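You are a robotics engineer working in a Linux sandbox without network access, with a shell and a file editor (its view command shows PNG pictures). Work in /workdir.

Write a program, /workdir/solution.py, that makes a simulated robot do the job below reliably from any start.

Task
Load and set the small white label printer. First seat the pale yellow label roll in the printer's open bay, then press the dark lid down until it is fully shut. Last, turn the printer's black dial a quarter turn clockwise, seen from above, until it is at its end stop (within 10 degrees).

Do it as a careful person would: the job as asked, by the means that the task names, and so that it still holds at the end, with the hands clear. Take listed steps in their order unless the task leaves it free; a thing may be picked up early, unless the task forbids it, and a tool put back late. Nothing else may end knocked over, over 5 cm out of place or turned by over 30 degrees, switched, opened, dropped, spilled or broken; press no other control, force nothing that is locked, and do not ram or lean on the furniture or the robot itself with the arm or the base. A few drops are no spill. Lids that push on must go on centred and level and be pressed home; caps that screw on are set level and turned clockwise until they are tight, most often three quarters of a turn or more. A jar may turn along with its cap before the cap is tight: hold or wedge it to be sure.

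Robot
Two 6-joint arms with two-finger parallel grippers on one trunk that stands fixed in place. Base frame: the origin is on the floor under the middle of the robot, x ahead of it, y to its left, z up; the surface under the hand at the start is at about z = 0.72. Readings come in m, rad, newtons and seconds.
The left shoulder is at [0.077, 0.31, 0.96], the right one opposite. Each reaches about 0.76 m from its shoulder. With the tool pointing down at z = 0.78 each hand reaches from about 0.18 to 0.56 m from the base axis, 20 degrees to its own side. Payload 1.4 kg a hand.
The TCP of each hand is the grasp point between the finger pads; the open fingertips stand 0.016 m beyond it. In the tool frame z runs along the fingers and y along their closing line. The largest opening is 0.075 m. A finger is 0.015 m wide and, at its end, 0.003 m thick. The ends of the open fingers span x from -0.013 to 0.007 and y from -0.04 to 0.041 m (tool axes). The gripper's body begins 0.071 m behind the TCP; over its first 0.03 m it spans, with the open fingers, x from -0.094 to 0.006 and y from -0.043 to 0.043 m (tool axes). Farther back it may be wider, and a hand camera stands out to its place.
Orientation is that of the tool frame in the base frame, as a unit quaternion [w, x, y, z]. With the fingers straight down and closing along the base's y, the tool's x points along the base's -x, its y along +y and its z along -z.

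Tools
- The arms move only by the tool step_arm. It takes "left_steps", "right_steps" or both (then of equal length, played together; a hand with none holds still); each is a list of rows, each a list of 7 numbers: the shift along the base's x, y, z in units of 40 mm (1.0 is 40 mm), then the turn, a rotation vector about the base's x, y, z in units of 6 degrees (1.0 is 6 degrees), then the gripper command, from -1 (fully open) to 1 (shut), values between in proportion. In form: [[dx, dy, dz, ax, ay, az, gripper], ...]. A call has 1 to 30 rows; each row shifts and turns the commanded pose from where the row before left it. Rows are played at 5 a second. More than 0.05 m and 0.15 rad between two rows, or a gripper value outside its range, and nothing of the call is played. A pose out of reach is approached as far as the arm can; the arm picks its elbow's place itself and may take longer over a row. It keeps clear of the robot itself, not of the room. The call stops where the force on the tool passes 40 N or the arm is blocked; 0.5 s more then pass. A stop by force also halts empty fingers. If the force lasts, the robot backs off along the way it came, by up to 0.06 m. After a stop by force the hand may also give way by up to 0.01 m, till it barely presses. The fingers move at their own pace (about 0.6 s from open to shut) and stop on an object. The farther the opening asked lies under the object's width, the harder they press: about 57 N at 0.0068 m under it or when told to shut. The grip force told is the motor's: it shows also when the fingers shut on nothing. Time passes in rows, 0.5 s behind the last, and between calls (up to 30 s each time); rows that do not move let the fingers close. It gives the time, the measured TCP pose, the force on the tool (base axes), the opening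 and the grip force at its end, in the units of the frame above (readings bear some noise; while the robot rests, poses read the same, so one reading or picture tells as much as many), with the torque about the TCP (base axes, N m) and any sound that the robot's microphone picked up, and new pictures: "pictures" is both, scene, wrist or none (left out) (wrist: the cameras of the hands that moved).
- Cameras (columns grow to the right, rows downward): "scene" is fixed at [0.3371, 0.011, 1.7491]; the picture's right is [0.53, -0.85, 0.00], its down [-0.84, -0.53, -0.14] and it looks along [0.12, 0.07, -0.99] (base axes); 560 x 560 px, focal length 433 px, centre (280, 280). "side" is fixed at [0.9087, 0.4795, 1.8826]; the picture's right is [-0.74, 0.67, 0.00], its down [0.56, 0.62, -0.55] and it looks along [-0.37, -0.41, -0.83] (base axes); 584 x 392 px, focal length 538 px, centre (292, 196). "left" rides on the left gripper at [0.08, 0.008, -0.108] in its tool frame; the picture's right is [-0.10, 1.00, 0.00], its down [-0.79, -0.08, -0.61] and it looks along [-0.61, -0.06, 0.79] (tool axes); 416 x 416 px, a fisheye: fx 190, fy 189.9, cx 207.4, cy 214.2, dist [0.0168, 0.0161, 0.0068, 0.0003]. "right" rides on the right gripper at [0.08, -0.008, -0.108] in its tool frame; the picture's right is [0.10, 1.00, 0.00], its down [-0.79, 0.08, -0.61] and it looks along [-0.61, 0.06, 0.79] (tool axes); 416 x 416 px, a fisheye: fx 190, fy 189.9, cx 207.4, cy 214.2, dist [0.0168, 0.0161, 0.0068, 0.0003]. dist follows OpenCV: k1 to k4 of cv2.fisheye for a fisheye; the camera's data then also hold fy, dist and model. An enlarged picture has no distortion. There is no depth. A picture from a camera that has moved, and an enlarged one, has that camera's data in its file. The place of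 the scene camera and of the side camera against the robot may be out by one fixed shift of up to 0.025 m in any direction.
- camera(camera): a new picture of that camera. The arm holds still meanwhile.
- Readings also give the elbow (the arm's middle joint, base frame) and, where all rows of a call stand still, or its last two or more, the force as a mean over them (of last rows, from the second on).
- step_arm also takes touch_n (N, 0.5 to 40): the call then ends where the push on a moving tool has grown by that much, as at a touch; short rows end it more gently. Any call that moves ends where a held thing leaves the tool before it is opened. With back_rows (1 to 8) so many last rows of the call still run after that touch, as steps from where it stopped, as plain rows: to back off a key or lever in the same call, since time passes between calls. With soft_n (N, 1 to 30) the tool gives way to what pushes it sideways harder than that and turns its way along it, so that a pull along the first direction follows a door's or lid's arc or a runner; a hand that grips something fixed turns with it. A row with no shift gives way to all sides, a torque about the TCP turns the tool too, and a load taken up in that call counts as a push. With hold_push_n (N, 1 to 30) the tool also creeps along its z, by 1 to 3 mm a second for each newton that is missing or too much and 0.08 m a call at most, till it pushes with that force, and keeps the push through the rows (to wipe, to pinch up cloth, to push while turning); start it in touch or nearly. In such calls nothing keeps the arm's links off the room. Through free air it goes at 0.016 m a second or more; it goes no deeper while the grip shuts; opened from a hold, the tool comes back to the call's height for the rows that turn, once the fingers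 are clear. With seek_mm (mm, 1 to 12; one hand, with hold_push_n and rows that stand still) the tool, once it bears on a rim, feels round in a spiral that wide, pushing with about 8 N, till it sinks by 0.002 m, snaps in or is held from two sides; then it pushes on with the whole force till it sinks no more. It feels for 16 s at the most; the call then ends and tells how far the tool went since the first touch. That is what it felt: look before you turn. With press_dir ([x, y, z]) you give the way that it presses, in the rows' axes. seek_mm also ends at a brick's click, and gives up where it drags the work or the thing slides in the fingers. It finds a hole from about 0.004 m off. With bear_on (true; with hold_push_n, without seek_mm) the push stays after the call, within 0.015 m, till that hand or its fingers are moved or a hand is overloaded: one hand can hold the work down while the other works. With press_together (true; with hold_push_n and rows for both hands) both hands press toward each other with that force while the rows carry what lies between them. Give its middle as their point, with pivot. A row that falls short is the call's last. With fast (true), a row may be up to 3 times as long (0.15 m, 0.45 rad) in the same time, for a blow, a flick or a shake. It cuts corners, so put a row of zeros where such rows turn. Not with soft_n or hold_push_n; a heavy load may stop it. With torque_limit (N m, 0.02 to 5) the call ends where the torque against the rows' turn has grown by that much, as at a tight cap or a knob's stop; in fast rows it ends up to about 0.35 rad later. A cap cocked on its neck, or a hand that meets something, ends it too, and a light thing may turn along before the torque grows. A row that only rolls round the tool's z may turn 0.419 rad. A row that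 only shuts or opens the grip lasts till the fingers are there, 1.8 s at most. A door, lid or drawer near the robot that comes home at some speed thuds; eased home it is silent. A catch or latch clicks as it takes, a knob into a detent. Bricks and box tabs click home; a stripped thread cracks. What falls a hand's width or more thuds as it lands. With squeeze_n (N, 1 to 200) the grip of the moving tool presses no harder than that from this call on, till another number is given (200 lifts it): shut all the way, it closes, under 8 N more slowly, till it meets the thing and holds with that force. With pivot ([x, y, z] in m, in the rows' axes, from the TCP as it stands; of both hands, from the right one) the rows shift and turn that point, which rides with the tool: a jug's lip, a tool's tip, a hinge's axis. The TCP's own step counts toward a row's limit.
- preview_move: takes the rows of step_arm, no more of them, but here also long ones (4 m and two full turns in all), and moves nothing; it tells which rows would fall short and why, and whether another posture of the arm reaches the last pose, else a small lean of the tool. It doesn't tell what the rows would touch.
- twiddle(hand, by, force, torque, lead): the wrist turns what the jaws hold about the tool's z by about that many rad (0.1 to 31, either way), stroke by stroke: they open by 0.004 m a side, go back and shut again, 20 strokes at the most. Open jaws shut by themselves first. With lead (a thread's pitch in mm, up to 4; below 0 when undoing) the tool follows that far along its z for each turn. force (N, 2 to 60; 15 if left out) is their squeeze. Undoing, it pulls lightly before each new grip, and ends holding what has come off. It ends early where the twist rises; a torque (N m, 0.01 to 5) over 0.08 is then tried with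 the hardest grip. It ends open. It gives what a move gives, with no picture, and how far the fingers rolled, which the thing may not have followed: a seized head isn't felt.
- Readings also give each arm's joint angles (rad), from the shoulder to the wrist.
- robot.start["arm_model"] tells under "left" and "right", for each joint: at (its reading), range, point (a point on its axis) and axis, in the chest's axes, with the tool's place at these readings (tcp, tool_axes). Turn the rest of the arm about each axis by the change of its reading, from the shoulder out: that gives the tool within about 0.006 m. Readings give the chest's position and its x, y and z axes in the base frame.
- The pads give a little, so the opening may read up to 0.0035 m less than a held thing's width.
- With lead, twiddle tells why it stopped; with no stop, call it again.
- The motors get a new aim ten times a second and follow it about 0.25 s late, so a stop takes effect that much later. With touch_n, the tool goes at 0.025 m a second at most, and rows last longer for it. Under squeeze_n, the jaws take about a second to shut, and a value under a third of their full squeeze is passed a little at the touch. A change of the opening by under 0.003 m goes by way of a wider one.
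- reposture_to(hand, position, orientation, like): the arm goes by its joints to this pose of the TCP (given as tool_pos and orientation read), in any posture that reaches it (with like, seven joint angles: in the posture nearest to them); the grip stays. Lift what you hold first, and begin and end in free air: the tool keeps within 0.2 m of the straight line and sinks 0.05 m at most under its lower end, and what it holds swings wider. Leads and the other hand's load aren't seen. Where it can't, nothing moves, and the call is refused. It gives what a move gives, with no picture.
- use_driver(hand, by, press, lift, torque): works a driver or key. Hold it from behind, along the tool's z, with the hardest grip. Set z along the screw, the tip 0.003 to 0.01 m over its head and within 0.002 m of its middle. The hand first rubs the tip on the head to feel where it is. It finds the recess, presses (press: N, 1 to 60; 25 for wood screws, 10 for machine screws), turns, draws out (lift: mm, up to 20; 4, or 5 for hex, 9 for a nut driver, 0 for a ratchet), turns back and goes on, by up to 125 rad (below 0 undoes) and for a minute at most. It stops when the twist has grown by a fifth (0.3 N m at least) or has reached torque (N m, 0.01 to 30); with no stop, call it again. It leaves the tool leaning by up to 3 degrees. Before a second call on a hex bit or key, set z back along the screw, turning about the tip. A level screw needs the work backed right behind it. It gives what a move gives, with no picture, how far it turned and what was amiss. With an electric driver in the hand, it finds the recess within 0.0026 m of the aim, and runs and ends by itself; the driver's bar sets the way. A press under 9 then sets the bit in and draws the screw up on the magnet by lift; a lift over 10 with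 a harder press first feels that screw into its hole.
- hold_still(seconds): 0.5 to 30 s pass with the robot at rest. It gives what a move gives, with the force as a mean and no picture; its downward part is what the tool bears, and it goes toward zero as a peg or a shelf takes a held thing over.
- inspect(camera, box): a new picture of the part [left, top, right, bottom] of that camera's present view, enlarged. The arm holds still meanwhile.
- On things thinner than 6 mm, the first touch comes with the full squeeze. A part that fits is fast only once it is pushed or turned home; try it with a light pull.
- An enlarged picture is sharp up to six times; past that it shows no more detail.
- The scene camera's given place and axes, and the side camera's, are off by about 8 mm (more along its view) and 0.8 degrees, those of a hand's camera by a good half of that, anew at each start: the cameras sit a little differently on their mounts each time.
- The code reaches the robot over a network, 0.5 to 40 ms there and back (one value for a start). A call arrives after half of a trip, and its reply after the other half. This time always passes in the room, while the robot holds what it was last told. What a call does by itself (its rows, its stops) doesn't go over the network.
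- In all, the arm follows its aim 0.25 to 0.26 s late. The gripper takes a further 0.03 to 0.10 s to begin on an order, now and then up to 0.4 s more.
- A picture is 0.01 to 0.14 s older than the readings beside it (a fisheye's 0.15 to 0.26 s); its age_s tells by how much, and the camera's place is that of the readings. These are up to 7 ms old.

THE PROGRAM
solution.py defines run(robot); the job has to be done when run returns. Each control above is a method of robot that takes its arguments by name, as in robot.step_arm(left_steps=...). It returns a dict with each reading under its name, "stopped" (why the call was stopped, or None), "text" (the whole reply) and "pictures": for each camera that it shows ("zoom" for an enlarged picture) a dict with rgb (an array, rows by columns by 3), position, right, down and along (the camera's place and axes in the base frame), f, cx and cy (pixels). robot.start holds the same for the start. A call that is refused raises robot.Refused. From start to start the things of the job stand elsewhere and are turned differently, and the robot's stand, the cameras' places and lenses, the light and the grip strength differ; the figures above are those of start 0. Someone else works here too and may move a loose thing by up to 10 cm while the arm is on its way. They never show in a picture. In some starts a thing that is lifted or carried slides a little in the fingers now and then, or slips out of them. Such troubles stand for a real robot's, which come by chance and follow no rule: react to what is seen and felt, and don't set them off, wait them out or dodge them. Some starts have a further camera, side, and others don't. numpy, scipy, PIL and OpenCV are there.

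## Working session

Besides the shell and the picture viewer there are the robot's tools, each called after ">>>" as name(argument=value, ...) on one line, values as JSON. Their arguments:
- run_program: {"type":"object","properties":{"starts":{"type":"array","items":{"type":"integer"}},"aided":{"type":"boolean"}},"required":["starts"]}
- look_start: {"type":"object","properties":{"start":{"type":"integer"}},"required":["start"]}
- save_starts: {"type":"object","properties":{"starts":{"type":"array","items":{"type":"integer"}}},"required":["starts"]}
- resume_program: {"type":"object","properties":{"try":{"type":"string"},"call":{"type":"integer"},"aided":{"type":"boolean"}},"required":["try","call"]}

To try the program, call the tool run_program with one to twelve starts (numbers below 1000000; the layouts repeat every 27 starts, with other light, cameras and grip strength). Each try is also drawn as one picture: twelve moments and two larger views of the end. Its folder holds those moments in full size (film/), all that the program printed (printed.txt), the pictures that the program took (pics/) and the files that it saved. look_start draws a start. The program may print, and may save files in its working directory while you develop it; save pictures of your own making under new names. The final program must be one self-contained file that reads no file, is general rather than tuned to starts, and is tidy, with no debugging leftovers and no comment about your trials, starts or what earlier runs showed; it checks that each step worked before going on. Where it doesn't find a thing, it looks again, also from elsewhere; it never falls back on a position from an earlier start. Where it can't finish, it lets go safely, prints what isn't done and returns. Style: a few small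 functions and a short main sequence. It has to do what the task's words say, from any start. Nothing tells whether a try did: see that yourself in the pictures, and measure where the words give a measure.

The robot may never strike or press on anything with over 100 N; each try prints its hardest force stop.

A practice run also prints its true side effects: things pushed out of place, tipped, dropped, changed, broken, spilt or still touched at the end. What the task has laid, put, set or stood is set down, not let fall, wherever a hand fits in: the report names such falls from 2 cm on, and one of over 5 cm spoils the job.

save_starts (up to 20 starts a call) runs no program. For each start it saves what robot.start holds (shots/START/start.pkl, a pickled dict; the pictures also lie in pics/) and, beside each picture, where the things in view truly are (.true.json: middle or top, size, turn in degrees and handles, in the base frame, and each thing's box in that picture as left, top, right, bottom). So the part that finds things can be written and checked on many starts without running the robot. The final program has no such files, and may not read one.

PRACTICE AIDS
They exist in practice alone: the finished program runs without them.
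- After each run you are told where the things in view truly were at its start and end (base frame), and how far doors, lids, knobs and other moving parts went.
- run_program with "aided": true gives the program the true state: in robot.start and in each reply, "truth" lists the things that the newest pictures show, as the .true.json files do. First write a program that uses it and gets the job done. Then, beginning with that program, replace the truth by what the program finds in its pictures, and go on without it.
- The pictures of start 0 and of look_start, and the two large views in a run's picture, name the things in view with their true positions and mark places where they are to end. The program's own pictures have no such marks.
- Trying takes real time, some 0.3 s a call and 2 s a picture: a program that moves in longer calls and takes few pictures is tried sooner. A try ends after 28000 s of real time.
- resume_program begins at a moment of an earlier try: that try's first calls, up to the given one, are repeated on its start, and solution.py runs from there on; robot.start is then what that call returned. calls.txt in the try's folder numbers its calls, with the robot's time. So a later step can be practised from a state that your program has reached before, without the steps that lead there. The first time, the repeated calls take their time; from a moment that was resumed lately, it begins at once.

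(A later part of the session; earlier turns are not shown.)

```bash
cd /workdir && cat devtail.py && cat build.sh && ls && ls runs* 2>/dev/null | tail -20
```

```text
# ---- development logging
import pickle as _pickle, time as _time
_print, _out = print, open('log.txt', 'w')


def print(*a):
    _print(*a, file=_out, flush=True)
    if str(a[0]).startswith(('Not done', 'Trouble', 'From')):
        _print(*a)


_log = []


def _overlay(view, model, pose, scale=2):
    im = view.rgb.copy()
    im[view.open == 0] *= 0.7
    im = cv2.resize(im.astype(np.uint8), None, fx=scale, fy=scale, interpolation=cv2.INTER_CUBIC)
    p, _ = model.contours(view.eye_in(pose))
    for u, v in (view.project(apply(pose, p)) + .5) * scale - .5:
        if abs(u) < 5000 and abs(v) < 5000:
            cv2.circle(im, (int(round(u * 8)), int(round(v * 8))), 7, (255, 0, 255), -1, cv2.LINE_AA, 3)
    return im


def _kind(model):
    n = len(model.solids)
    return 'printer' if n > 5 else 'dial' if model.step == 0.001 else 'roll'


_find = find


def find(view, model, spots, headings, spread, count=4):
    t = _time.process_time()
    pose, q = _find(view, model, spots, headings, spread, count)
    print('  find#%d' % len(_log), _kind(model), 'q %.2f' % q, np.round(pose[:3, 3], 4), 'yaw %.1f' % bearing(pose[:, 0]), 'nh', len(headings), 'f %d' % view.camera['f'], 'cpu %.1f' % (_time.process_time() - t))
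    _log.append((view, model, pose, q))
    return pose, q


def _brief(r):
    return [(t['name'][-5:], t['now']) if 'now' in t else (t['name'][-5:], t.get('centre'), t.get('yaw'), t.get('tilt')) for t in r.get('truth', [])
            if t['name'] in ('label roll', 'price label printer', 'label roll lid', 'price dial')]


_overview = overview


def overview(robot, wide, camera):
    o = _overview(robot, wide, camera)
    lid, deck = (apply(o.printer, spots) for spots in (grid((0, BAY[1], HINGE[2] + 0.0025), (0.062, 0.047), 0.002), grid((0, -0.05, DECK_Z), (0.06, 0.032), 0.004)))
    lid, deck = (o.close.sample(o.close.project(points)).mean(1) for points in (lid, deck))
    dark, light = np.percentile(lid, (10, 96))
    print('  overview#%d' % len(_log), camera, np.round(o.printer[:3, 3], 4), 'yaw %.1f' % bearing(o.printer[:, 0]), 'LID %.2f %.2f' % (light / np.percentile(deck, 70), light / dark))
    _log.append((o.close, printer_model(0 if light < 0.8 * np.percentile(deck, 70) else 105), o.printer, 0))
    return o


_survey = survey


def survey(robot, hands, read):
    p, s = _survey(robot, hands, read)
    print('SURVEY', read.__name__, (np.round(s.pose[:3, 3], 4), round(bearing(s.pose[:, 0])), s.lying) if isinstance(s, Roll) else round(float(s), 1))
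    return p, s


_sight = sight_printer


def sight_printer(hand, *a):
    p = _sight(hand, *a)
    print('  sighted', np.round(p[:3, 3], 4), 'dz %.4f' % hand.offset[2], 'skew', np.round(np.degrees(Rotation.from_matrix(hand.skew[:3, :3]).as_rotvec()), 1))
    return p


_plan = plan_move


def plan_move(hand, printer, roll, place):
    p = _plan(hand, printer, roll, place)
    g, s = p.grasp, p.seat
    print('  plan', hand.side, 'bay' if place is BAY else 'front', 'room %.4f tilt %.0f heading %.0f radial %.0f slack %.3f %.3f' % (p.room, np.degrees(np.arccos(-g[2, 2])), bearing(g[:, 2]), hand.radial(g[:3, 3]), hand.slack(g), hand.slack(printer @ s)), p.spot, 'turn %.0f' % (bearing(s[:, 2]) - 90))
    return p


_best = best_fit


def best_fit(fits, sure=SURE):
    if sure == 1:
        print('  dials', [(round(float(bearing(p[:, 0])), 1), round(float(q), 2)) for p, q in fits])
    return _best(fits, sure)


_align = align


def align(view, model, pose, guess, spread):
    p, e = _align(view, model, pose, guess, spread)
    if getattr(model, 'ground', 1) is None:
        print('  held#%d share %.2f' % (len(_log), e), np.round(between(guess, p) * (1000, 1000, 1000, 57, 57, 57), 1))
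        _log.append((view, model, p, e))
    return p, e


_drive = Hand.drive


def _move(self, *a, **kw):
    try:
        _drive(self, *a, **kw)
    finally:
        e = between(self.aim, self.read_pose()) + self.lag
        print('   mv', self.side[0], 't', self.reading['time'], np.round(self.pose[:3, 3], 4), 'err', np.round(e[:3] * 1000, 1), np.round(np.degrees(e[3:]), 1),
              'lag', np.round(self.lag * (1000, 1000, 1000, 57, 57, 57)).astype(int), 'F', self.read('force'), 'M', self.read('torque'), 'w', self.read('gripper_width'), self.read('grasp_force'), 'slack %.3f' % self.slack(self.pose), self.reading['stopped'] or '',
              [l for l in self.reading['text'].split('\n') if not l.startswith(('left_', 'right_', 'chest', 'time', 'left joints', 'right joints', 'stopped', 'truth'))] or '')


Hand.drive = _move
_run = run


class _Spy:
    def __init__(self, robot):
        self._r = robot

    def __getattr__(self, name):
        return getattr(self._r, name)

    def camera(self, **kw):
        r = self._r.camera(**kw)
        if r.get('truth'):
            print('   TRUE', kw['camera'], _brief(r))
        return r


def run(robot):
    try:
        _run(_Spy(robot))
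    finally:
        for k, (view, model, pose, quality) in enumerate(_log):
            im = _overlay(view, model, pose)
            cv2.putText(im, '%d q%.2f' % (k, quality), (10, 40), 0, 1.2, (0, 255, 0), 2)
            cv2.imwrite('fit%02d.jpg' % k, im[..., ::-1])
        _pickle.dump([dict(camera=v.camera, cam=v.pose, open=np.packbits(v.open), kind=_kind(m), pose=p, q=q) for v, m, p, q in _log], open('fits.pkl', 'wb'))
cat core.py hand.py task.py > full.py; cat full.py devtail.py > solution.py; python -c "import full"
a.txt
a0.txt
a1.txt
ba.py
build.sh
clear.py
core.py
core_v1.py
dev.py
devtail.py
dials.pkl
ed.py
exp1.py
exp2.py
exp3.py
fingerpar.pkl
fm.py
full.py
hand.py
hand_old.py
hand_v1.py
kin.py
mont.py
nofixed.py
pics
rank0.pkl
rank1.pkl
runs
shots
solution.py
start0
t1.py
t10.py
t11.py
t12.py
t13.py
t14.py
t15.py
t16.py
t17.py
t18.py
t19.py
t2.py
t20.py
t21.py
t22.py
t23.py
t3.py
t4.py
t5.py
t6.py
t7.py
t8.py
t8b.py
t9.py
tab.py
task.py
task_v1.py
v
vis.py
zm.py
012_start4
012_start8
012_start9
013_start4
014_start13
014_start4
014_start8
014_start9
015_start11
015_start12
015_start14
015_start20
015_start29
015_start31
015_start36
015_start4
019_start20
019_start36
020_start22
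020_start36
```

>>> run_program(starts=[20,36,2,19,3,17,18,21], aided=true)

```text
start 20: the program ran to its end; ended at 184 s after 64 calls; force stops 0; side effects: none; picture: runs/021_start20/film.png
truly, at the start (base frame, m): label roll middle [0.616, 0.223, 0.742], turned -86.0 degrees; label roll bay top [0.536, -0.041, 0.732], turned -135.0 degrees; label roll lid middle [0.58, -0.085, 0.855], turned to 105.0 degrees (shut 0.0, open 105.0); price dial middle [0.49, 0.04, 0.777], turned to -30.0 degrees (shut -60.0, open 60.0); parcel middle [0.417, -0.233, 0.755], turned -138.0 degrees; print key middle [0.443, -0.002, 0.777], slid to -0.0 (shut 0.0, open 0.002); marker pen middle [0.288, -0.323, 0.729], turned -60.0 degrees; price label printer middle [0.51, -0.015, 0.759], turned -135.0 degrees; pen pot middle [0.369, -0.409, 0.769], turned -135.0 degrees; price label printer plug middle [0.594, -0.155, 0.741], turned -135.0 degrees; empty tape core middle [0.509, -0.368, 0.73], turned -135.0 degrees; memo block middle [0.571, -0.317, 0.731], turned -138.0 degrees; memo block middle [0.635, -0.253, 0.731], turned -131.0 degrees
truly, at the end (base frame, m): label roll middle [0.534, -0.04, 0.754], turned -125.0 degrees; label roll lid middle [0.532, -0.039, 0.801], turned to -0.0 degrees (shut 0.0, open 105.0); price dial middle [0.492, 0.042, 0.777], turned to 60.0 degrees (shut -60.0, open 60.0); marker pen middle [0.288, -0.323, 0.729], turned -60.0 degrees; pen pot middle [0.369, -0.409, 0.769], turned -135.0 degrees; parcel middle [0.417, -0.233, 0.755], turned -138.0 degrees; empty tape core middle [0.509, -0.368, 0.73], turned -135.0 degrees; embossing lever middle [0.521, -0.507, 0.797], turned to -30.0 degrees (shut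 -30.0, open 0.0); till zero key middle [0.284, -0.68, 0.823], slid to -0.0 (shut 0.0, open 0.002); till one key middle [0.306, -0.702, 0.823], slid to -0.0 (shut 0.0, open 0.002); embossing press middle [0.511, -0.497, 0.743], turned -135.0 degrees; memo block middle [0.571, -0.317, 0.731], turned -138.0 degrees; till cash key middle [0.242, -0.723, 0.823], slid to -0.0 (shut 0.0, open 0.002); till two key middle [0.286, -0.723, 0.823], slid to -0.0 (shut 0.0, open 0.002); print key middle [0.444, 0.001, 0.777], slid to -0.0 (shut 0.0, open 0.002); till four key middle [0.328, -0.724, 0.823], slid to -0.0 (shut 0.0, open 0.002)
truly, parts that move: label roll lid turns from 0 (shut) to 105 (open) degrees: 105 at the start, -0 to 105 on the way, -0 at the end; price dial turns from -60 (shut) to 60 (open) degrees: -30 at the start, -32.4 to 60 on the way, 60 at the end; print key slides from 0 (shut) to 2 (open) mm: -0 at the start, -0 to -0 on the way, -0 at the end; embossing lever turns from -30 (shut) to 0 (open) degrees: -30 at the start, -30 to -30 on the way, -30 at the end; spray bottle trigger turns from 0 (shut) to 20 (open) degrees: -0 at the start, -0 to -0 on the way, -0 at the end; till zero key slides from 0 (shut) to 2 (open) mm: -0 at the start, -0 to -0 on the way, -0 at the end; till one key slides from 0 (shut) to 2 (open) mm: -0 at the start, -0 to -0 on the way, -0 at the end; till cash key slides from 0 (shut) to 2 (open) mm: -0 at the start, -0 to -0 on the way, -0 at the end

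start 36: the program ran to its end; ended at 185 s after 72 calls; force stops 0; side effects: none; picture: runs/021_start36/film.png
truly, at the start (base frame, m): label roll middle [0.527, 0.053, 0.742], turned -159.0 degrees; label roll bay top [0.607, -0.112, 0.732], turned -135.0 degrees; label roll lid middle [0.651, -0.156, 0.855], turned to 105.0 degrees (shut 0.0, open 105.0); price dial middle [0.561, -0.03, 0.777], turned to -30.0 degrees (shut -60.0, open 60.0); print key middle [0.514, -0.073, 0.777], slid to -0.0 (shut 0.0, open 0.002); parcel middle [0.488, -0.304, 0.755], turned -138.0 degrees; marker pen middle [0.359, -0.394, 0.729], turned -60.0 degrees; price label printer middle [0.581, -0.086, 0.759], turned -135.0 degrees; pen pot middle [0.44, -0.479, 0.769], turned -135.0 degrees; price label printer cord middle [0.645, -0.18, 0.751]
truly, at the end (base frame, m): label roll middle [0.615, -0.11, 0.754], turned 170.0 degrees; label roll bay top [0.607, -0.112, 0.732], turned -135.0 degrees; label roll lid middle [0.604, -0.109, 0.801], turned to -0.0 degrees (shut 0.0, open 105.0); price dial middle [0.561, -0.03, 0.777], turned to 57.6 degrees (shut -60.0, open 60.0); marker pen middle [0.359, -0.394, 0.729], turned -60.0 degrees; pen pot middle [0.44, -0.479, 0.769], turned -135.0 degrees; parcel middle [0.488, -0.304, 0.755], turned -138.0 degrees; print key middle [0.514, -0.073, 0.777], slid to -0.0 (shut 0.0, open 0.002); empty tape core middle [0.58, -0.438, 0.73], turned -135.0 degrees
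truly, parts that move: label roll lid turns from 0 (shut) to 105 (open) degrees: 105 at the start, -0 to 105 on the way, -0 at the end; price dial turns from -60 (shut) to 60 (open) degrees: -30 at the start, -30 to 60 on the way, 57.6 at the end; print key slides from 0 (shut) to 2 (open) mm: -0 at the start, -0 to -0 on the way, -0 at the end; sealer arm turns from -18 (shut) to 0 (open) degrees: -18 at the start, -18 to -18 on the way, -18 at the end

start 2: the program ran to its end; ended at 268 s after 101 calls; force stops 0; side effects: none; picture: runs/021_start2/film.png
truly, at the start (base frame, m): label roll middle [0.705, 0.166, 0.742], turned -119.0 degrees; label roll bay top [0.607, -0.041, 0.732], turned -135.0 degrees; label roll lid middle [0.651, -0.085, 0.855], turned to 105.0 degrees (shut 0.0, open 105.0); price dial middle [0.561, 0.04, 0.777], turned to -30.0 degrees (shut -60.0, open 60.0); parcel middle [0.488, -0.233, 0.755], turned -138.0 degrees; print key middle [0.514, -0.002, 0.777], slid to -0.0 (shut 0.0, open 0.002); marker pen middle [0.359, -0.323, 0.729], turned -60.0 degrees; price label printer middle [0.581, -0.015, 0.759], turned -135.0 degrees; pen pot middle [0.44, -0.409, 0.769], turned -135.0 degrees; price label printer cord middle [0.645, -0.109, 0.751]; price label printer plug middle [0.664, -0.155, 0.741], turned -135.0 degrees
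truly, at the end (base frame, m): label roll middle [0.607, -0.041, 0.754], turned -177.0 degrees; label roll lid middle [0.604, -0.038, 0.801], turned to -0.0 degrees (shut 0.0, open 105.0); price dial middle [0.561, 0.04, 0.777], turned to 58.5 degrees (shut -60.0, open 60.0); marker pen middle [0.359, -0.323, 0.729], turned -60.0 degrees; pen pot middle [0.44, -0.409, 0.769], turned -135.0 degrees; parcel middle [0.488, -0.233, 0.755], turned -138.0 degrees; till zero key middle [0.355, -0.68, 0.823], slid to -0.0 (shut 0.0, open 0.002); empty tape core middle [0.58, -0.368, 0.73], turned -135.0 degrees; till one key middle [0.377, -0.702, 0.823], slid to -0.0 (shut 0.0, open 0.002); embossing lever middle [0.592, -0.507, 0.797], turned to -30.0 degrees (shut -30.0, open 0.0); till cash key middle [0.313, -0.723, 0.823], slid to -0.0 (shut 0.0, open 0.002); till two key middle [0.357, -0.723, 0.823], slid to -0.0 (shut 0.0, open 0.002)
truly, parts that move: label roll lid turns from 0 (shut) to 105 (open) degrees: 105 at the start, -0 to 105 on the way, -0 at the end; price dial turns from -60 (shut) to 60 (open) degrees: -30 at the start, -30 to 60 on the way, 58.5 at the end; print key slides from 0 (shut) to 2 (open) mm: -0 at the start, -0 to -0 on the way, -0 at the end; till zero key slides from 0 (shut) to 2 (open) mm: -0 at the start, -0 to -0 on the way, -0 at the end; till one key slides from 0 (shut) to 2 (open) mm: -0 at the start, -0 to -0 on the way, -0 at the end; embossing lever turns from -30 (shut) to 0 (open) degrees: -30 at the start, -30 to -30 on the way, -30 at the end; till cash key slides from 0 (shut) to 2 (open) mm: -0 at the start, -0 to -0 on the way, -0 at the end; spray bottle trigger turns from 0 (shut) to 20 (open) degrees: -0 at the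 start, -0 to -0 on the way, -0 at the end
Trouble: the roll is not where it was

start 19: the program ran to its end; ended at 193 s after 66 calls; force stops 0; side effects: none; picture: runs/021_start19/film.png
truly, at the start (base frame, m): label roll middle [0.623, 0.114, 0.742], turned -153.0 degrees; label roll bay top [0.607, -0.041, 0.732], turned -135.0 degrees; label roll lid middle [0.651, -0.085, 0.855], turned to 105.0 degrees (shut 0.0, open 105.0); price dial middle [0.561, 0.04, 0.777], turned to -30.0 degrees (shut -60.0, open 60.0); print key middle [0.514, -0.002, 0.777], slid to -0.0 (shut 0.0, open 0.002); parcel middle [0.488, -0.233, 0.755], turned -138.0 degrees; marker pen middle [0.359, -0.323, 0.729], turned -60.0 degrees; price label printer middle [0.581, -0.015, 0.759], turned -135.0 degrees; pen pot middle [0.44, -0.409, 0.769], turned -135.0 degrees
truly, at the end (base frame, m): label roll middle [0.606, -0.044, 0.754], turned -135.0 degrees; label roll bay top [0.605, -0.044, 0.732], turned -137.0 degrees; label roll lid middle [0.602, -0.041, 0.801], turned to -0.0 degrees (shut 0.0, open 105.0); price dial middle [0.562, 0.039, 0.777], turned to 58.3 degrees (shut -60.0, open 60.0); marker pen middle [0.359, -0.323, 0.729], turned -60.0 degrees; pen pot middle [0.44, -0.409, 0.769], turned -135.0 degrees; parcel middle [0.488, -0.233, 0.755], turned -138.0 degrees; till zero key middle [0.355, -0.68, 0.823], slid to -0.0 (shut 0.0, open 0.002); empty tape core middle [0.58, -0.368, 0.73], turned -135.0 degrees; till one key middle [0.377, -0.702, 0.823], slid to -0.0 (shut 0.0, open 0.002); till cash key middle [0.313, -0.723, 0.823], slid to -0.0 (shut 0.0, open 0.002); embossing lever middle [0.592, -0.507, 0.797],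 turned to -30.0 degrees (shut -30.0, open 0.0)
truly, parts that move: label roll lid turns from 0 (shut) to 105 (open) degrees: 105 at the start, -0 to 105 on the way, -0 at the end; price dial turns from -60 (shut) to 60 (open) degrees: -30 at the start, -30 to 60 on the way, 58.3 at the end; print key slides from 0 (shut) to 2 (open) mm: -0 at the start, -0 to -0 on the way, -0 at the end; till zero key slides from 0 (shut) to 2 (open) mm: -0 at the start, -0 to -0 on the way, -0 at the end; till one key slides from 0 (shut) to 2 (open) mm: -0 at the start, -0 to -0 on the way, -0 at the end; till cash key slides from 0 (shut) to 2 (open) mm: -0 at the start, -0 to -0 on the way, -0 at the end; embossing lever turns from -30 (shut) to 0 (open) degrees: -30 at the start, -30 to -30 on the way, -30 at the end; sealer arm turns from -18 (shut) to 0 (open) degrees: -18 at the start, -18 to -18 on the way, -18 at the end

start 3: the program ran to its end; ended at 179 s after 62 calls; force stops 0; side effects: none; picture: runs/021_start3/film.png
truly, at the start (base frame, m): label roll middle [0.614, 0.219, 0.742], turned -36.0 degrees; label roll bay top [0.571, -0.076, 0.732], turned -135.0 degrees; label roll lid middle [0.616, -0.121, 0.855], turned to 105.0 degrees (shut 0.0, open 105.0); price dial middle [0.525, 0.005, 0.777], turned to -30.0 degrees (shut -60.0, open 60.0); parcel middle [0.453, -0.269, 0.755], turned -138.0 degrees; print key middle [0.479, -0.037, 0.777], slid to -0.0 (shut 0.0, open 0.002); marker pen middle [0.323, -0.358, 0.729], turned -60.0 degrees; price label printer middle [0.546, -0.05, 0.759], turned -135.0 degrees; pen pot middle [0.405, -0.444, 0.769], turned -135.0 degrees; price label printer cord middle [0.61, -0.145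, 0.751]; price label printer plug middle [0.629, -0.191, 0.741], turned -135.0 degrees; empty tape core middle [0.545, -0.403, 0.73], turned -135.0 degrees
truly, at the end (base frame, m): label roll middle [0.573, -0.075, 0.754], turned -68.0 degrees; label roll bay top [0.571, -0.076, 0.732], turned -135.0 degrees; label roll lid middle [0.569, -0.073, 0.801], turned to -0.0 degrees (shut 0.0, open 105.0); price dial middle [0.525, 0.005, 0.777], turned to 57.3 degrees (shut -60.0, open 60.0); marker pen middle [0.323, -0.358, 0.729], turned -60.0 degrees; pen pot middle [0.405, -0.444, 0.769], turned -135.0 degrees; parcel middle [0.453, -0.269, 0.755], turned -138.0 degrees; empty tape core middle [0.545, -0.403, 0.73], turned -135.0 degrees; embossing lever middle [0.557, -0.542, 0.797], turned to -30.0 degrees (shut -30.0, open 0.0); till zero key middle [0.32, -0.716, 0.823], slid to -0.0 (shut 0.0, open 0.002); print key middle [0.479, -0.037, 0.777], slid to -0.0 (shut 0.0, open 0.002)
truly, parts that move: label roll lid turns from 0 (shut) to 105 (open) degrees: 105 at the start, -0 to 105 on the way, -0 at the end; price dial turns from -60 (shut) to 60 (open) degrees: -30 at the start, -30 to 60 on the way, 57.3 at the end; print key slides from 0 (shut) to 2 (open) mm: -0 at the start, -0 to -0 on the way, -0 at the end; embossing lever turns from -30 (shut) to 0 (open) degrees: -30 at the start, -30 to -30 on the way, -30 at the end; till zero key slides from 0 (shut) to 2 (open) mm: -0 at the start, -0 to -0 on the way, -0 at the end; spray bottle trigger turns from 0 (shut) to 20 (open) degrees: -0 at the start, -0 to -0 on the way, -0 at the end; sealer arm turns from -18 (shut) to 0 (open) degrees: -18 at the start, -18 to -18 on the way, -18 at the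 end

start 17: the program ran to its end; ended at 184 s after 68 calls; force stops 0; side effects: none; picture: runs/021_start17/film.png
truly, at the start (base frame, m): label roll middle [0.591, 0.181, 0.742], turned -39.0 degrees; label roll bay top [0.571, -0.076, 0.732], turned -135.0 degrees; label roll lid middle [0.616, -0.121, 0.855], turned to 105.0 degrees (shut 0.0, open 105.0); price dial middle [0.525, 0.005, 0.777], turned to -30.0 degrees (shut -60.0, open 60.0); print key middle [0.479, -0.037, 0.777], slid to -0.0 (shut 0.0, open 0.002); parcel middle [0.453, -0.269, 0.755], turned -138.0 degrees; price label printer middle [0.546, -0.05, 0.759], turned -135.0 degrees; marker pen middle [0.323, -0.358, 0.729], turned -60.0 degrees; price label printer cord middle [0.61, -0.145, 0.751]; pen pot middle [0.405, -0.444, 0.769], turned -135.0 degrees; price label printer plug middle [0.629, -0.191, 0.741], turned -135.0 degrees
truly, at the end (base frame, m): label roll middle [0.574, -0.074, 0.754], turned -65.0 degrees; label roll bay top [0.571, -0.076, 0.732], turned -135.0 degrees; label roll lid middle [0.569, -0.073, 0.801], turned to -0.0 degrees (shut 0.0, open 105.0); price dial middle [0.525, 0.005, 0.777], turned to 59.6 degrees (shut -60.0, open 60.0); marker pen middle [0.323, -0.358, 0.729], turned -60.0 degrees; pen pot middle [0.405, -0.444, 0.769], turned -135.0 degrees; parcel middle [0.453, -0.269, 0.755], turned -138.0 degrees; empty tape core middle [0.545, -0.403, 0.73], turned -135.0 degrees; embossing lever middle [0.557, -0.542, 0.797], turned to -30.0 degrees (shut -30.0, open 0.0); till zero key middle [0.32, -0.716, 0.823], slid to -0.0 (shut 0.0, open 0.002); print key middle [0.479, -0.038, 0.777], slid to -0.0 (shut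 0.0, open 0.002)
truly, parts that move: label roll lid turns from 0 (shut) to 105 (open) degrees: 105 at the start, -0 to 105 on the way, -0 at the end; price dial turns from -60 (shut) to 60 (open) degrees: -30 at the start, -30 to 60 on the way, 59.6 at the end; print key slides from 0 (shut) to 2 (open) mm: -0 at the start, -0 to -0 on the way, -0 at the end; embossing lever turns from -30 (shut) to 0 (open) degrees: -30 at the start, -30 to -30 on the way, -30 at the end; spray bottle trigger turns from 0 (shut) to 20 (open) degrees: -0 at the start, -0 to -0 on the way, -0 at the end; till zero key slides from 0 (shut) to 2 (open) mm: -0 at the start, -0 to -0 on the way, -0 at the end; sealer arm turns from -18 (shut) to 0 (open) degrees: -18 at the start, -18 to -18 on the way, -18 at the end

start 18: the program ran to its end; ended at 225 s after 79 calls; force stops 0; side effects: none; picture: runs/021_start18/film.png
truly, at the start (base frame, m): label roll middle [0.602, 0.199, 0.742], turned -22.0 degrees; label roll bay top [0.571, -0.076, 0.732], turned -135.0 degrees; label roll lid middle [0.616, -0.121, 0.855], turned to 105.0 degrees (shut 0.0, open 105.0); price dial middle [0.525, 0.005, 0.777], turned to -30.0 degrees (shut -60.0, open 60.0); print key middle [0.479, -0.037, 0.777], slid to -0.0 (shut 0.0, open 0.002); parcel middle [0.453, -0.269, 0.755], turned -138.0 degrees; marker pen middle [0.323, -0.358, 0.729], turned -60.0 degrees; price label printer middle [0.546, -0.05, 0.759], turned -135.0 degrees; pen pot middle [0.405, -0.444, 0.769], turned -135.0 degrees; price label printer cord middle [0.61, -0.145, 0.751]; price label printer plug middle [0.629, -0.191, 0.741], turned -135.0 degrees; empty tape core middle [0.545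, -0.403, 0.73], turned -135.0 degrees
truly, at the end (base frame, m): label roll middle [0.58, -0.075, 0.754], turned -43.0 degrees; label roll lid middle [0.569, -0.073, 0.801], turned to -0.0 degrees (shut 0.0, open 105.0); price dial middle [0.525, 0.005, 0.777], turned to 59.2 degrees (shut -60.0, open 60.0); marker pen middle [0.323, -0.358, 0.729], turned -60.0 degrees; pen pot middle [0.405, -0.444, 0.769], turned -135.0 degrees; parcel middle [0.453, -0.269, 0.755], turned -138.0 degrees; empty tape core middle [0.545, -0.403, 0.73], turned -135.0 degrees; embossing lever middle [0.557, -0.542, 0.797], turned to -30.0 degrees (shut -30.0, open 0.0); till zero key middle [0.32, -0.716, 0.823], slid to -0.0 (shut 0.0, open 0.002); print key middle [0.479, -0.037, 0.777], slid to -0.0 (shut 0.0, open 0.002)
truly, parts that move: label roll lid turns from 0 (shut) to 105 (open) degrees: 105 at the start, -0 to 105 on the way, -0 at the end; price dial turns from -60 (shut) to 60 (open) degrees: -30 at the start, -30 to 60 on the way, 59.2 at the end; print key slides from 0 (shut) to 2 (open) mm: -0 at the start, -0 to -0 on the way, -0 at the end; embossing lever turns from -30 (shut) to 0 (open) degrees: -30 at the start, -30 to -30 on the way, -30 at the end; spray bottle trigger turns from 0 (shut) to 20 (open) degrees: -0 at the start, -0 to -0 on the way, -0 at the end; till zero key slides from 0 (shut) to 2 (open) mm: -0 at the start, -0 to -0 on the way, -0 at the end; sealer arm turns from -18 (shut) to 0 (open) degrees: -18 at the start, -18 to -18 on the way, -18 at the end
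Trouble: the roll slipped out of the fingers

start 21: the program ran to its end; ended at 219 s after 81 calls; force stops 0; side effects: none; picture: runs/021_start21/film.png
truly, at the start (base frame, m): label roll middle [0.585, 0.254, 0.742], turned 76.0 degrees; label roll bay top [0.571, -0.076, 0.732], turned -135.0 degrees; label roll lid middle [0.616, -0.121, 0.855], turned to 105.0 degrees (shut 0.0, open 105.0); price dial middle [0.525, 0.005, 0.777], turned to -30.0 degrees (shut -60.0, open 60.0); print key middle [0.479, -0.037, 0.777], slid to -0.0 (shut 0.0, open 0.002); parcel middle [0.453, -0.269, 0.755], turned -138.0 degrees; price label printer middle [0.546, -0.05, 0.759], turned -135.0 degrees; marker pen middle [0.323, -0.358, 0.729], turned -60.0 degrees; pen pot middle [0.405, -0.444, 0.769], turned -135.0 degrees; price label printer plug middle [0.629, -0.191, 0.741], turned -135.0 degrees
truly, at the end (base frame, m): label roll middle [0.555, -0.098, 0.754], turned 39.0 degrees; label roll bay top [0.571, -0.076, 0.732], turned -135.0 degrees; label roll lid middle [0.569, -0.073, 0.801], turned to -0.0 degrees (shut 0.0, open 105.0); price dial middle [0.525, 0.005, 0.777], turned to 54.5 degrees (shut -60.0, open 60.0); marker pen middle [0.323, -0.358, 0.729], turned -60.0 degrees; pen pot middle [0.405, -0.444, 0.769], turned -135.0 degrees; parcel middle [0.453, -0.269, 0.755], turned -138.0 degrees; empty tape core middle [0.545, -0.403, 0.73], turned -135.0 degrees; embossing lever middle [0.557, -0.542, 0.797], turned to -30.0 degrees (shut -30.0, open 0.0); till zero key middle [0.32, -0.716, 0.823], slid to -0.0 (shut 0.0, open 0.002); print key middle [0.479, -0.037, 0.777], slid to -0.0 (shut 0.0, open 0.002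)
truly, parts that move: label roll lid turns from 0 (shut) to 105 (open) degrees: 105 at the start, -0 to 105 on the way, -0 at the end; price dial turns from -60 (shut) to 60 (open) degrees: -30 at the start, -30 to 60 on the way, 54.5 at the end; print key slides from 0 (shut) to 2 (open) mm: -0 at the start, -0 to -0 on the way, -0 at the end; embossing lever turns from -30 (shut) to 0 (open) degrees: -30 at the start, -30 to -30 on the way, -30 at the end; till zero key slides from 0 (shut) to 2 (open) mm: -0 at the start, -0 to -0 on the way, -0 at the end; spray bottle trigger turns from 0 (shut) to 20 (open) degrees: -0 at the start, -0 to -0 on the way, -0 at the end; shopping basket right handle turns from 90 (shut) to -12 (open) degrees: 90 at the start, 90 to 90 on the way, 90 at the end; sealer arm turns from -18 (shut) to 0 (open) degrees: -18 at the start, -18 to -18 on the way, -18 at the end
Trouble: the roll slipped out of the fingers
```

```bash
cd /workdir && cut -c1-230 runs/021_start21/log.txt | head -90
```

```text
   mv l t 3.0 [0.2516 0.3313 1.0186] err [ 1.6  1.3 -1.4] [ 0.   0.3 -0.1] lag [0 0 0 0 0 0] F [1.9 1.8 2.1] M [-0.01  0.05 -0.04] w 0.0753 0.1 slack 0.146  
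   mv r t 5.5 [ 0.2531 -0.3313  1.0212] err [ 3.1 -1.3  1.2] [-0.6 -0.3 -0. ] lag [0 0 0 0 0 0] F [2.8 0.3 2.3] M [-0.05 -0.04 -0.05] w 0.0754 0.1 slack 0.144  
   TRUE scene [(' roll', [0.585, 0.254, 0.742], 76.0, 0), ('l lid', 105.0), (' dial', -30.0)]
  find#0 printer q 0.79 [ 0.5259 -0.048   0.7307] yaw -135.7 nh 18 f 670 cpu 3.2
  overview#1 scene [ 0.5271 -0.0503  0.7268] yaw -135.8 LID 1.05 2.47
  find#2 roll q 0.00 [ 0.5675 -0.0233  0.7558] yaw -0.0 nh 1 f 1869 cpu 0.5
  find#3 roll q 0.81 [0.5691 0.2601 0.7551] yaw 0.0 nh 1 f 670 cpu 0.7
SURVEY read_roll (array([-0.2464, -0.1935,  0.0225]), 136, False)
  plan left bay room 0.0088 tilt 36 heading -4 radial -4 slack 0.130 0.020 [0.     0.0365 0.0345] turn 0
  plan right bay room -0.0269 tilt 52 heading 48 radial 48 slack -0.059 0.035 [0.     0.0455 0.0345] turn -0
   mv l t 19.9 [ 0.4711 -0.0084  0.8935] err [-4.   2.9  3.5] [-0.2  0.4  0.7] lag [0 0 0 0 0 0] F [-4.3  3.4 -1.2] M [-0.03  0.09  0.01] w 0.0753 0.1 slack 0.072  
   TRUE left [(' roll', [0.585, 0.254, 0.742], 76.0, 0), ('l lid', 105.0), (' dial', -30.0), ('inter', [0.546, -0.05, 0.759], -135.0, 0)]
  find#4 printer q 0.64 [ 0.5502 -0.0553  0.7237] yaw -136.7 nh 1 f 190 cpu 1.1
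  sighted [ 0.546  -0.0544  0.72  ] dz -0.0016 skew [ 0.5  1.3 -1.3]
  plan left bay room 0.0070 tilt 38 heading -5 radial -5 slack 0.124 0.015 [-0.0025  0.0365  0.0345] turn 5
   mv l t 25.3 [0.5861 0.2542 0.8822] err [-1.9 -1.9  2.4] [-0.1 -0.2  0.1] lag [0 0 0 0 0 0] F [-4.6 -0.2  0.3] M [0.   0.06 0.01] w 0.0753 0.0 slack 0.103  
   TRUE left [(' roll', [0.585, 0.254, 0.742], 76.0, 0), ('l lid', 105.0), (' dial', -30.0), ('inter', [0.546, -0.05, 0.759], -135.0, 0)]
  find#5 roll q 0.67 [0.5845 0.256  0.7419] yaw 0.0 nh 1 f 190 cpu 0.6
  plan left bay room 0.0070 tilt 38 heading -5 radial -5 slack 0.128 0.015 [-0.0025  0.0365  0.0345] turn 5
   mv l t 28.9 [0.5864 0.2535 0.8146] err [ 1.9 -2.5  5.4] [-0.1 -0.8  0.1] lag [0 0 0 0 0 0] F [ 1.3 -0.3  1.2] M [0.   0.03 0.04] w 0.0753 0.1 slack 0.123  
   TRUE left [(' roll', [0.585, 0.254, 0.742], 76.0, 0), ('l lid', 105.0), (' dial', -30.0), ('inter', [0.546, -0.05, 0.759], -135.0, 0)]
  find#6 roll q 0.64 [0.5852 0.2546 0.7419] yaw 0.0 nh 1 f 190 cpu 0.6
  plan left bay room 0.0070 tilt 38 heading -5 radial -5 slack 0.127 0.015 [-0.0025  0.0365  0.0345] turn 5
   mv l t 32.2 [0.5881 0.253  0.7639] err [ 2.9 -1.6  4.7] [-0.1 -0.7  0.3] lag [0 0 0 0 0 0] F [-0.8 -0.4  0.6] M [-0.01  0.07 -0.02] w 0.0753 0.0 slack 0.126  
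   mv l t 33.3 [0.5868 0.2535 0.7611] err [ 1.6 -1.1  1.9] [-0.  -0.5  0.1] lag [-2  1 -4  0  1  0] F [ 0.4 -1.   1.7] M [0.   0.04 0.03] w 0.0753 0.0 slack 0.127  
   TRUE left [(' roll', [0.585, 0.254, 0.742], 76.0, 0), ('l lid', 105.0), (' dial', -30.0), ('inter', [0.546, -0.05, 0.759], -135.0, 0)]
  find#7 roll q 0.57 [0.5856 0.2538 0.7421] yaw -0.0 nh 1 f 190 cpu 0.6
   mv l t 35.9 [0.5857 0.254  0.7604] err [ 0.5 -0.6  1.2] [ 0.  -0.1 -0. ] lag [-2  1 -4  0  1  0] F [-1.3 -1.   2. ] M [ 0.04  0.17 -0.01] w 0.0508 60.6 slack 0.127  
   mv l t 37.8 [0.596  0.2536 0.7986] err [ -8.2   0.7 -19.3] [ 0.2  2.5 -0. ] lag [-2  1 -4  0  1  0] F [ 1.7 -0.2 -2.9] M [ 0.02 -0.12  0.02] w 0.0508 59.8 slack 0.127  
   mv l t 39.7 [0.5879 0.1837 0.8876] err [0. 0. 0.] [0. 0. 0.] lag [0 0 0 0 0 0] F [ 4.2 -1.   0.4] M [-0.06  0.01 -0.06] w 0.0001 36.2 slack 0.103 stopped in row 7 (left hand): the held thing left the tool; the commanded pose is
Trouble: the roll slipped out of the fingers
   mv l t 43.4 [0.2519 0.3307 1.0201] err [1.9 0.7 0.1] [-0.   0.4  0.6] lag [0 0 0 0 0 0] F [ 1.  -0.4 -0.6] M [-0.05 -0.03  0.02] w 0.0001 35.7 slack 0.146  
   TRUE scene [(' roll', [0.597, 0.255, 0.742], 74.0, 0), ('l lid', 105.0), (' dial', -30.0)]
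  find#8 printer q 0.78 [ 0.5258 -0.048   0.7304] yaw -135.7 nh 18 f 670 cpu 3.4
  overview#9 scene [ 0.5271 -0.0503  0.7268] yaw -135.8 LID 1.05 2.47
  find#10 roll q -0.00 [ 0.5663 -0.0272  0.7554] yaw 0.0 nh 1 f 1869 cpu 0.5
  find#11 roll q 0.79 [0.5815 0.2611 0.7575] yaw 0.0 nh 1 f 670 cpu 0.7
SURVEY read_roll (array([-0.256 , -0.1856,  0.0225]), 136, False)
  plan left bay room 0.0088 tilt 36 heading -4 radial -4 slack 0.123 0.025 [0.     0.0365 0.0345] turn 0
  plan right bay room -0.0310 tilt 52 heading 47 radial 47 slack -0.068 0.035 [0.     0.0455 0.0345] turn -0
   mv l t 57.6 [ 0.4736 -0.0064  0.8943] err [-1.5  4.9  4.3] [-0.   0.5  0.9] lag [0 0 0 0 0 0] F [-4.8  3.9 -0.9] M [0.02 0.06 0.05] w 0.0748 0.1 slack 0.075  
   TRUE left [(' roll', [0.597, 0.255, 0.742], 74.0, 0), ('l lid', 105.0), (' dial', -30.0), ('inter', [0.546, -0.05, 0.759], -135.0, 0)]
  find#12 printer q 0.63 [ 0.5462 -0.0539  0.7203] yaw -135.8 nh 1 f 190 cpu 1.2
  sighted [ 0.5455 -0.0544  0.72  ] dz -0.0017 skew [ 0.7  1.3 -1.4]
  plan left bay room 0.0073 tilt 38 heading -5 radial -5 slack 0.112 0.016 [-0.0025  0.0365  0.0345] turn 5
   mv l t 63.1 [0.5997 0.2591 0.8832] err [-0.2  2.1  3.3] [ 0.3 -0.2  0.2] lag [0 0 0 0 0 0] F [-5.  -0.4 -0.9] M [ 0.03 -0.06  0.04] w 0.0748 0.1 slack 0.091  
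   TRUE left [(' roll', [0.597, 0.255, 0.742], 74.0, 0), ('l lid', 105.0), (' dial', -30.0), ('inter', [0.546, -0.05, 0.759], -135.0, 0)]
  find#13 roll q 0.66 [0.5966 0.257  0.7422] yaw 0.0 nh 1 f 190 cpu 0.5
  plan left bay room 0.0073 tilt 38 heading -5 radial -5 slack 0.116 0.016 [-0.0025  0.0365  0.0345] turn 5
   mv l t 66.4 [0.5973 0.2587 0.8169] err [0.7 1.7 7.3] [ 0.2 -0.5  0.2] lag [0 0 0 0 0 0] F [ 0.1 -0.6  2.1] M [0.02 0.06 0.02] w 0.0748 0.1 slack 0.111  
   TRUE left [(' roll', [0.597, 0.255, 0.742], 74.0, 0), ('l lid', 105.0), (' dial', -30.0), ('inter', [0.546, -0.05, 0.759], -135.0, 0)]
  find#14 roll q 0.66 [0.5976 0.2558 0.7419] yaw 0.0 nh 1 f 190 cpu 0.5
  plan left bay room 0.0073 tilt 38 heading -5 radial -5 slack 0.115 0.016 [-0.0025  0.0365  0.0345] turn 5
   mv l t 69.6 [0.5992 0.2575 0.7669] err [1.6 1.7 7.6] [ 0.1 -0.4  0.3] lag [0 0 0 0 0 0] F [-1.1  0.   1.6] M [ 0.02  0.04 -0.02] w 0.0748 0.0 slack 0.114  
   mv l t 70.7 [0.5968 0.2573 0.7593] err [-0.8  1.5  0. ] [0.2 0.3 0.2] lag [-1 -1 -6  0  0  0] F [-1.   0.7  1.2] M [0.03 0.01 0.  ] w 0.0748 0.0 slack 0.114  
   TRUE left [(' roll', [0.597, 0.255, 0.742], 74.0, 0), ('l lid', 105.0), (' dial', -30.0), ('inter', [0.546, -0.05, 0.759], -135.0, 0)]
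  find#15 roll q 0.50 [0.5978 0.2538 0.7423] yaw 0.0 nh 1 f 190 cpu 0.5
   mv l t 73.2 [0.5973 0.2566 0.7593] err [-0.3  0.8  0. ] [0.1 0.2 0.1] lag [-1 -1 -6  0  0  0] F [-0.9 -0.3  1.9] M [0.02 0.11 0.01] w 0.0506 60.1 slack 0.114  
   mv l t 75.1 [0.6074 0.2555 0.7976] err [ -8.9   1.4 -20.3] [0.3 2.8 0. ] lag [-1 -1 -6  0  0  0] F [ 2.9 -0.8 -2.7] M [ 0.01 -0.04  0.01] w 0.0506 59.8 slack 0.115  
   mv l t 78.8 [ 0.554  -0.0562  0.8814] err [-1.3  4.8 -0.5] [0.1 0.4 0.9] lag [0 0 0 0 0 0] F [-7.6  5.4 -2.3] M [-0.01 -0.03  0.08] w 0.0506 59.9 slack 0.024  
   TRUE left [(' roll', [0.554, -0.054, 0.861], 39.0, 0), ('l lid', 105.0), (' dial', -30.0), ('inter', [0.546, -0.05, 0.759], -135.0, 0)]
  held#16 share 0.96 [2.2 2.2 0.2 0.8 0.3 0.2]
  held#17 share 0.96 [2.2 2.2 0.2 0.8 0.3 0.2]
  held#18 share 0.37 [ 1.9  2.5 -7.3  1.5  1.2 -0. ]
  find#19 printer q 0.51 [ 0.5465 -0.0524  0.723 ] yaw -135.2 nh 1 f 190 cpu 1.2
  sighted [ 0.5454 -0.0525  0.72  ] dz -0.0048 skew [ 1.4  1.7 -1. ]
   mv l t 81.8 [ 0.5608 -0.0646  0.8495] err [-3.5  6.5 -1.7] [0.8 1.3 0.2] lag [0 0 0 0 0 0] F [-6.1  5.4 -1.8] M [ 0.02  0.07 -0.08] w 0.0506 60.1 slack 0.018  
   mv l t 82.9 [ 0.5667 -0.072   0.8533] err [ 2.4 -0.9  2.1] [-0.3 -0.4  0.1] lag [ 3 -5  1 -1 -1  0] F [-8.8  7.2 -0.6] M [ 0.01 -0.08 -0.08] w 0.0506 59.7 slack 0.017  
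   mv l t 84.2 [ 0.5706 -0.0764  0.8102] err [-1.   0.1 -1. ] [ 0.   0.1 -0.1] lag [ 3 -5  1 -1 -1  0] F [-6.6  5.6 -0.2] M [ 0.02  0.04 -0.06] w 0.0506 59.9 slack 0.016  
   mv l t 85.4 [ 0.574  -0.0788  0.7854] err [ 2.4 -2.3  2.2] [-0.3 -0.4 -0. ] lag [ 3 -5  1 -1 -1  0] F [-5.9  4.   0.4] M [ 0.01 -0.01 -0.03] w 0.0506 60.2 slack 0.017  
   mv l t 86.5 [ 0.5747 -0.0795  0.7733] err [ 3.1 -3.   4.1] [-0.3 -0.4  0. ] lag [ 3 -5  1 -1 -1  0] F [ 2.4 -1.2  0. ] M [ 0.06  0.03 -0.03] w 0.0506 59.6 slack 0.017  
   mv l t 87.6 [ 0.575  -0.0796  0.7726] err [ 3.4 -3.1  3.4] [-0.6 -0.8  0.1] lag [ 0 -3 -2  0 -1  0] F [ 6.  -3.5  3. ] M [ 0.12  0.14 -0.03] w 0.0506 60.0 slack 0.019  
   mv l t 90.4 [ 0.5757 -0.0789  0.773 ] err [ 4.1 -2.4  3.8] [-0.6 -0.8  0.1] lag [ 0 -3 -2  0 -1  0] F [ 0.2 -0.1  0.8] M [ 0.02 -0.02  0.  ] w 0.0616 0.0 slack 0.019  
   mv l t 92.7 [ 0.586  -0.0868  0.846 ] err [ -1.8   1.7 -15.3] [0.3 0.5 0.1] lag [ 0 -3 -2  0 -1  0] F [ 1.7 -1.  -3. ] M [-0.04 -0.04  0.  ] w 0.0616 0.2 slack 0.022  
   mv l t 97.4 [0.2508 0.33   1.0197] err [ 0.8  0.  -0.3] [-0.2  0.   0.2] lag [0 0 0 0 0 0] F [ 1.  -0.5 -1.3] M [-0.04 -0.03  0.04] w 0.0616 0.0 slack 0.146  
   TRUE scene [(' roll', [0.576, -0.076, 0.754], 39.0, 0), ('l lid', 105.0), (' dial', -30.0)]
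  find#20 printer q 0.74 [ 0.5258 -0.048   0.73  ] yaw -135.7 nh 18 f 670 cpu 3.4
  overview#21 scene [ 0.5267 -0.0496  0.7295] yaw -135.8 LID 1.01 2.84
  find#22 roll q 0.73 [ 0.5563 -0.0704  0.7741] yaw 0.0 nh 1 f 1869 cpu 0.4
SURVEY read_roll (array([-0.0067,  0.0356,  0.0345]), 136, False)
   TRUE scene [(' roll', [0.576, -0.076, 0.754], 39.0, 0), ('l lid', 105.0), (' dial', -30.0)]
  find#23 printer q 0.75 [ 0.5258 -0.048   0.7301] yaw -135.7 nh 18 f 670 cpu 3.4
  overview#24 scene [ 0.5267 -0.0496  0.7295] yaw -135.8 LID 1.02 2.85
SURVEY read_lid 0.0
   mv r t 113.5 [ 0.4948 -0.1679  0.9426] err [-2.1 -5.6  2.6] [-0.4 -0.1 -1. ] lag [0 0 0 0 0 0] F [-5.1 -1.4 -1.4] M [-0.03  0.01 -0.05] w 0.0 43.4 slack 0.083  
   TRUE right [(' roll', [0.576, -0.076, 0.754], 39.0, 0), ('l lid', 105.0), (' dial', -30.0), ('inter', [0.546, -0.05, 0.759], -135.0, 0)]
  find#25 printer q 0.56 [ 0.5446 -0.049   0.7144] yaw -136.3 nh 1 f 190 cpu 1.3
  sighted [ 0.5455 -0.0513  0.72  ] dz 0.0066 skew [ 0.6 -0.1 -0.9]
   mv r t 116.3 [ 0.5833 -0.1908  0.9599] err [ 1.5 -3.1  4.3] [-0.5 -0.6 -0.8] lag [0 0 0 0 0 0] F [-7.7 -1.4 -1.4] M [-0.01 -0.01 -0.05] w 0.0 43.2 slack 0.030  
   mv r t 117.9 [ 0.6096 -0.1843  0.8922] err [ 1.4 -2.3  6.6] [-0.4 -0.4 -0.7] lag [0 0 0 0 0 0] F [-4.2 -0.4  0. ] M [-0.08  0.04 -0.07] w 0.0 43.8 slack 0.031  
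```

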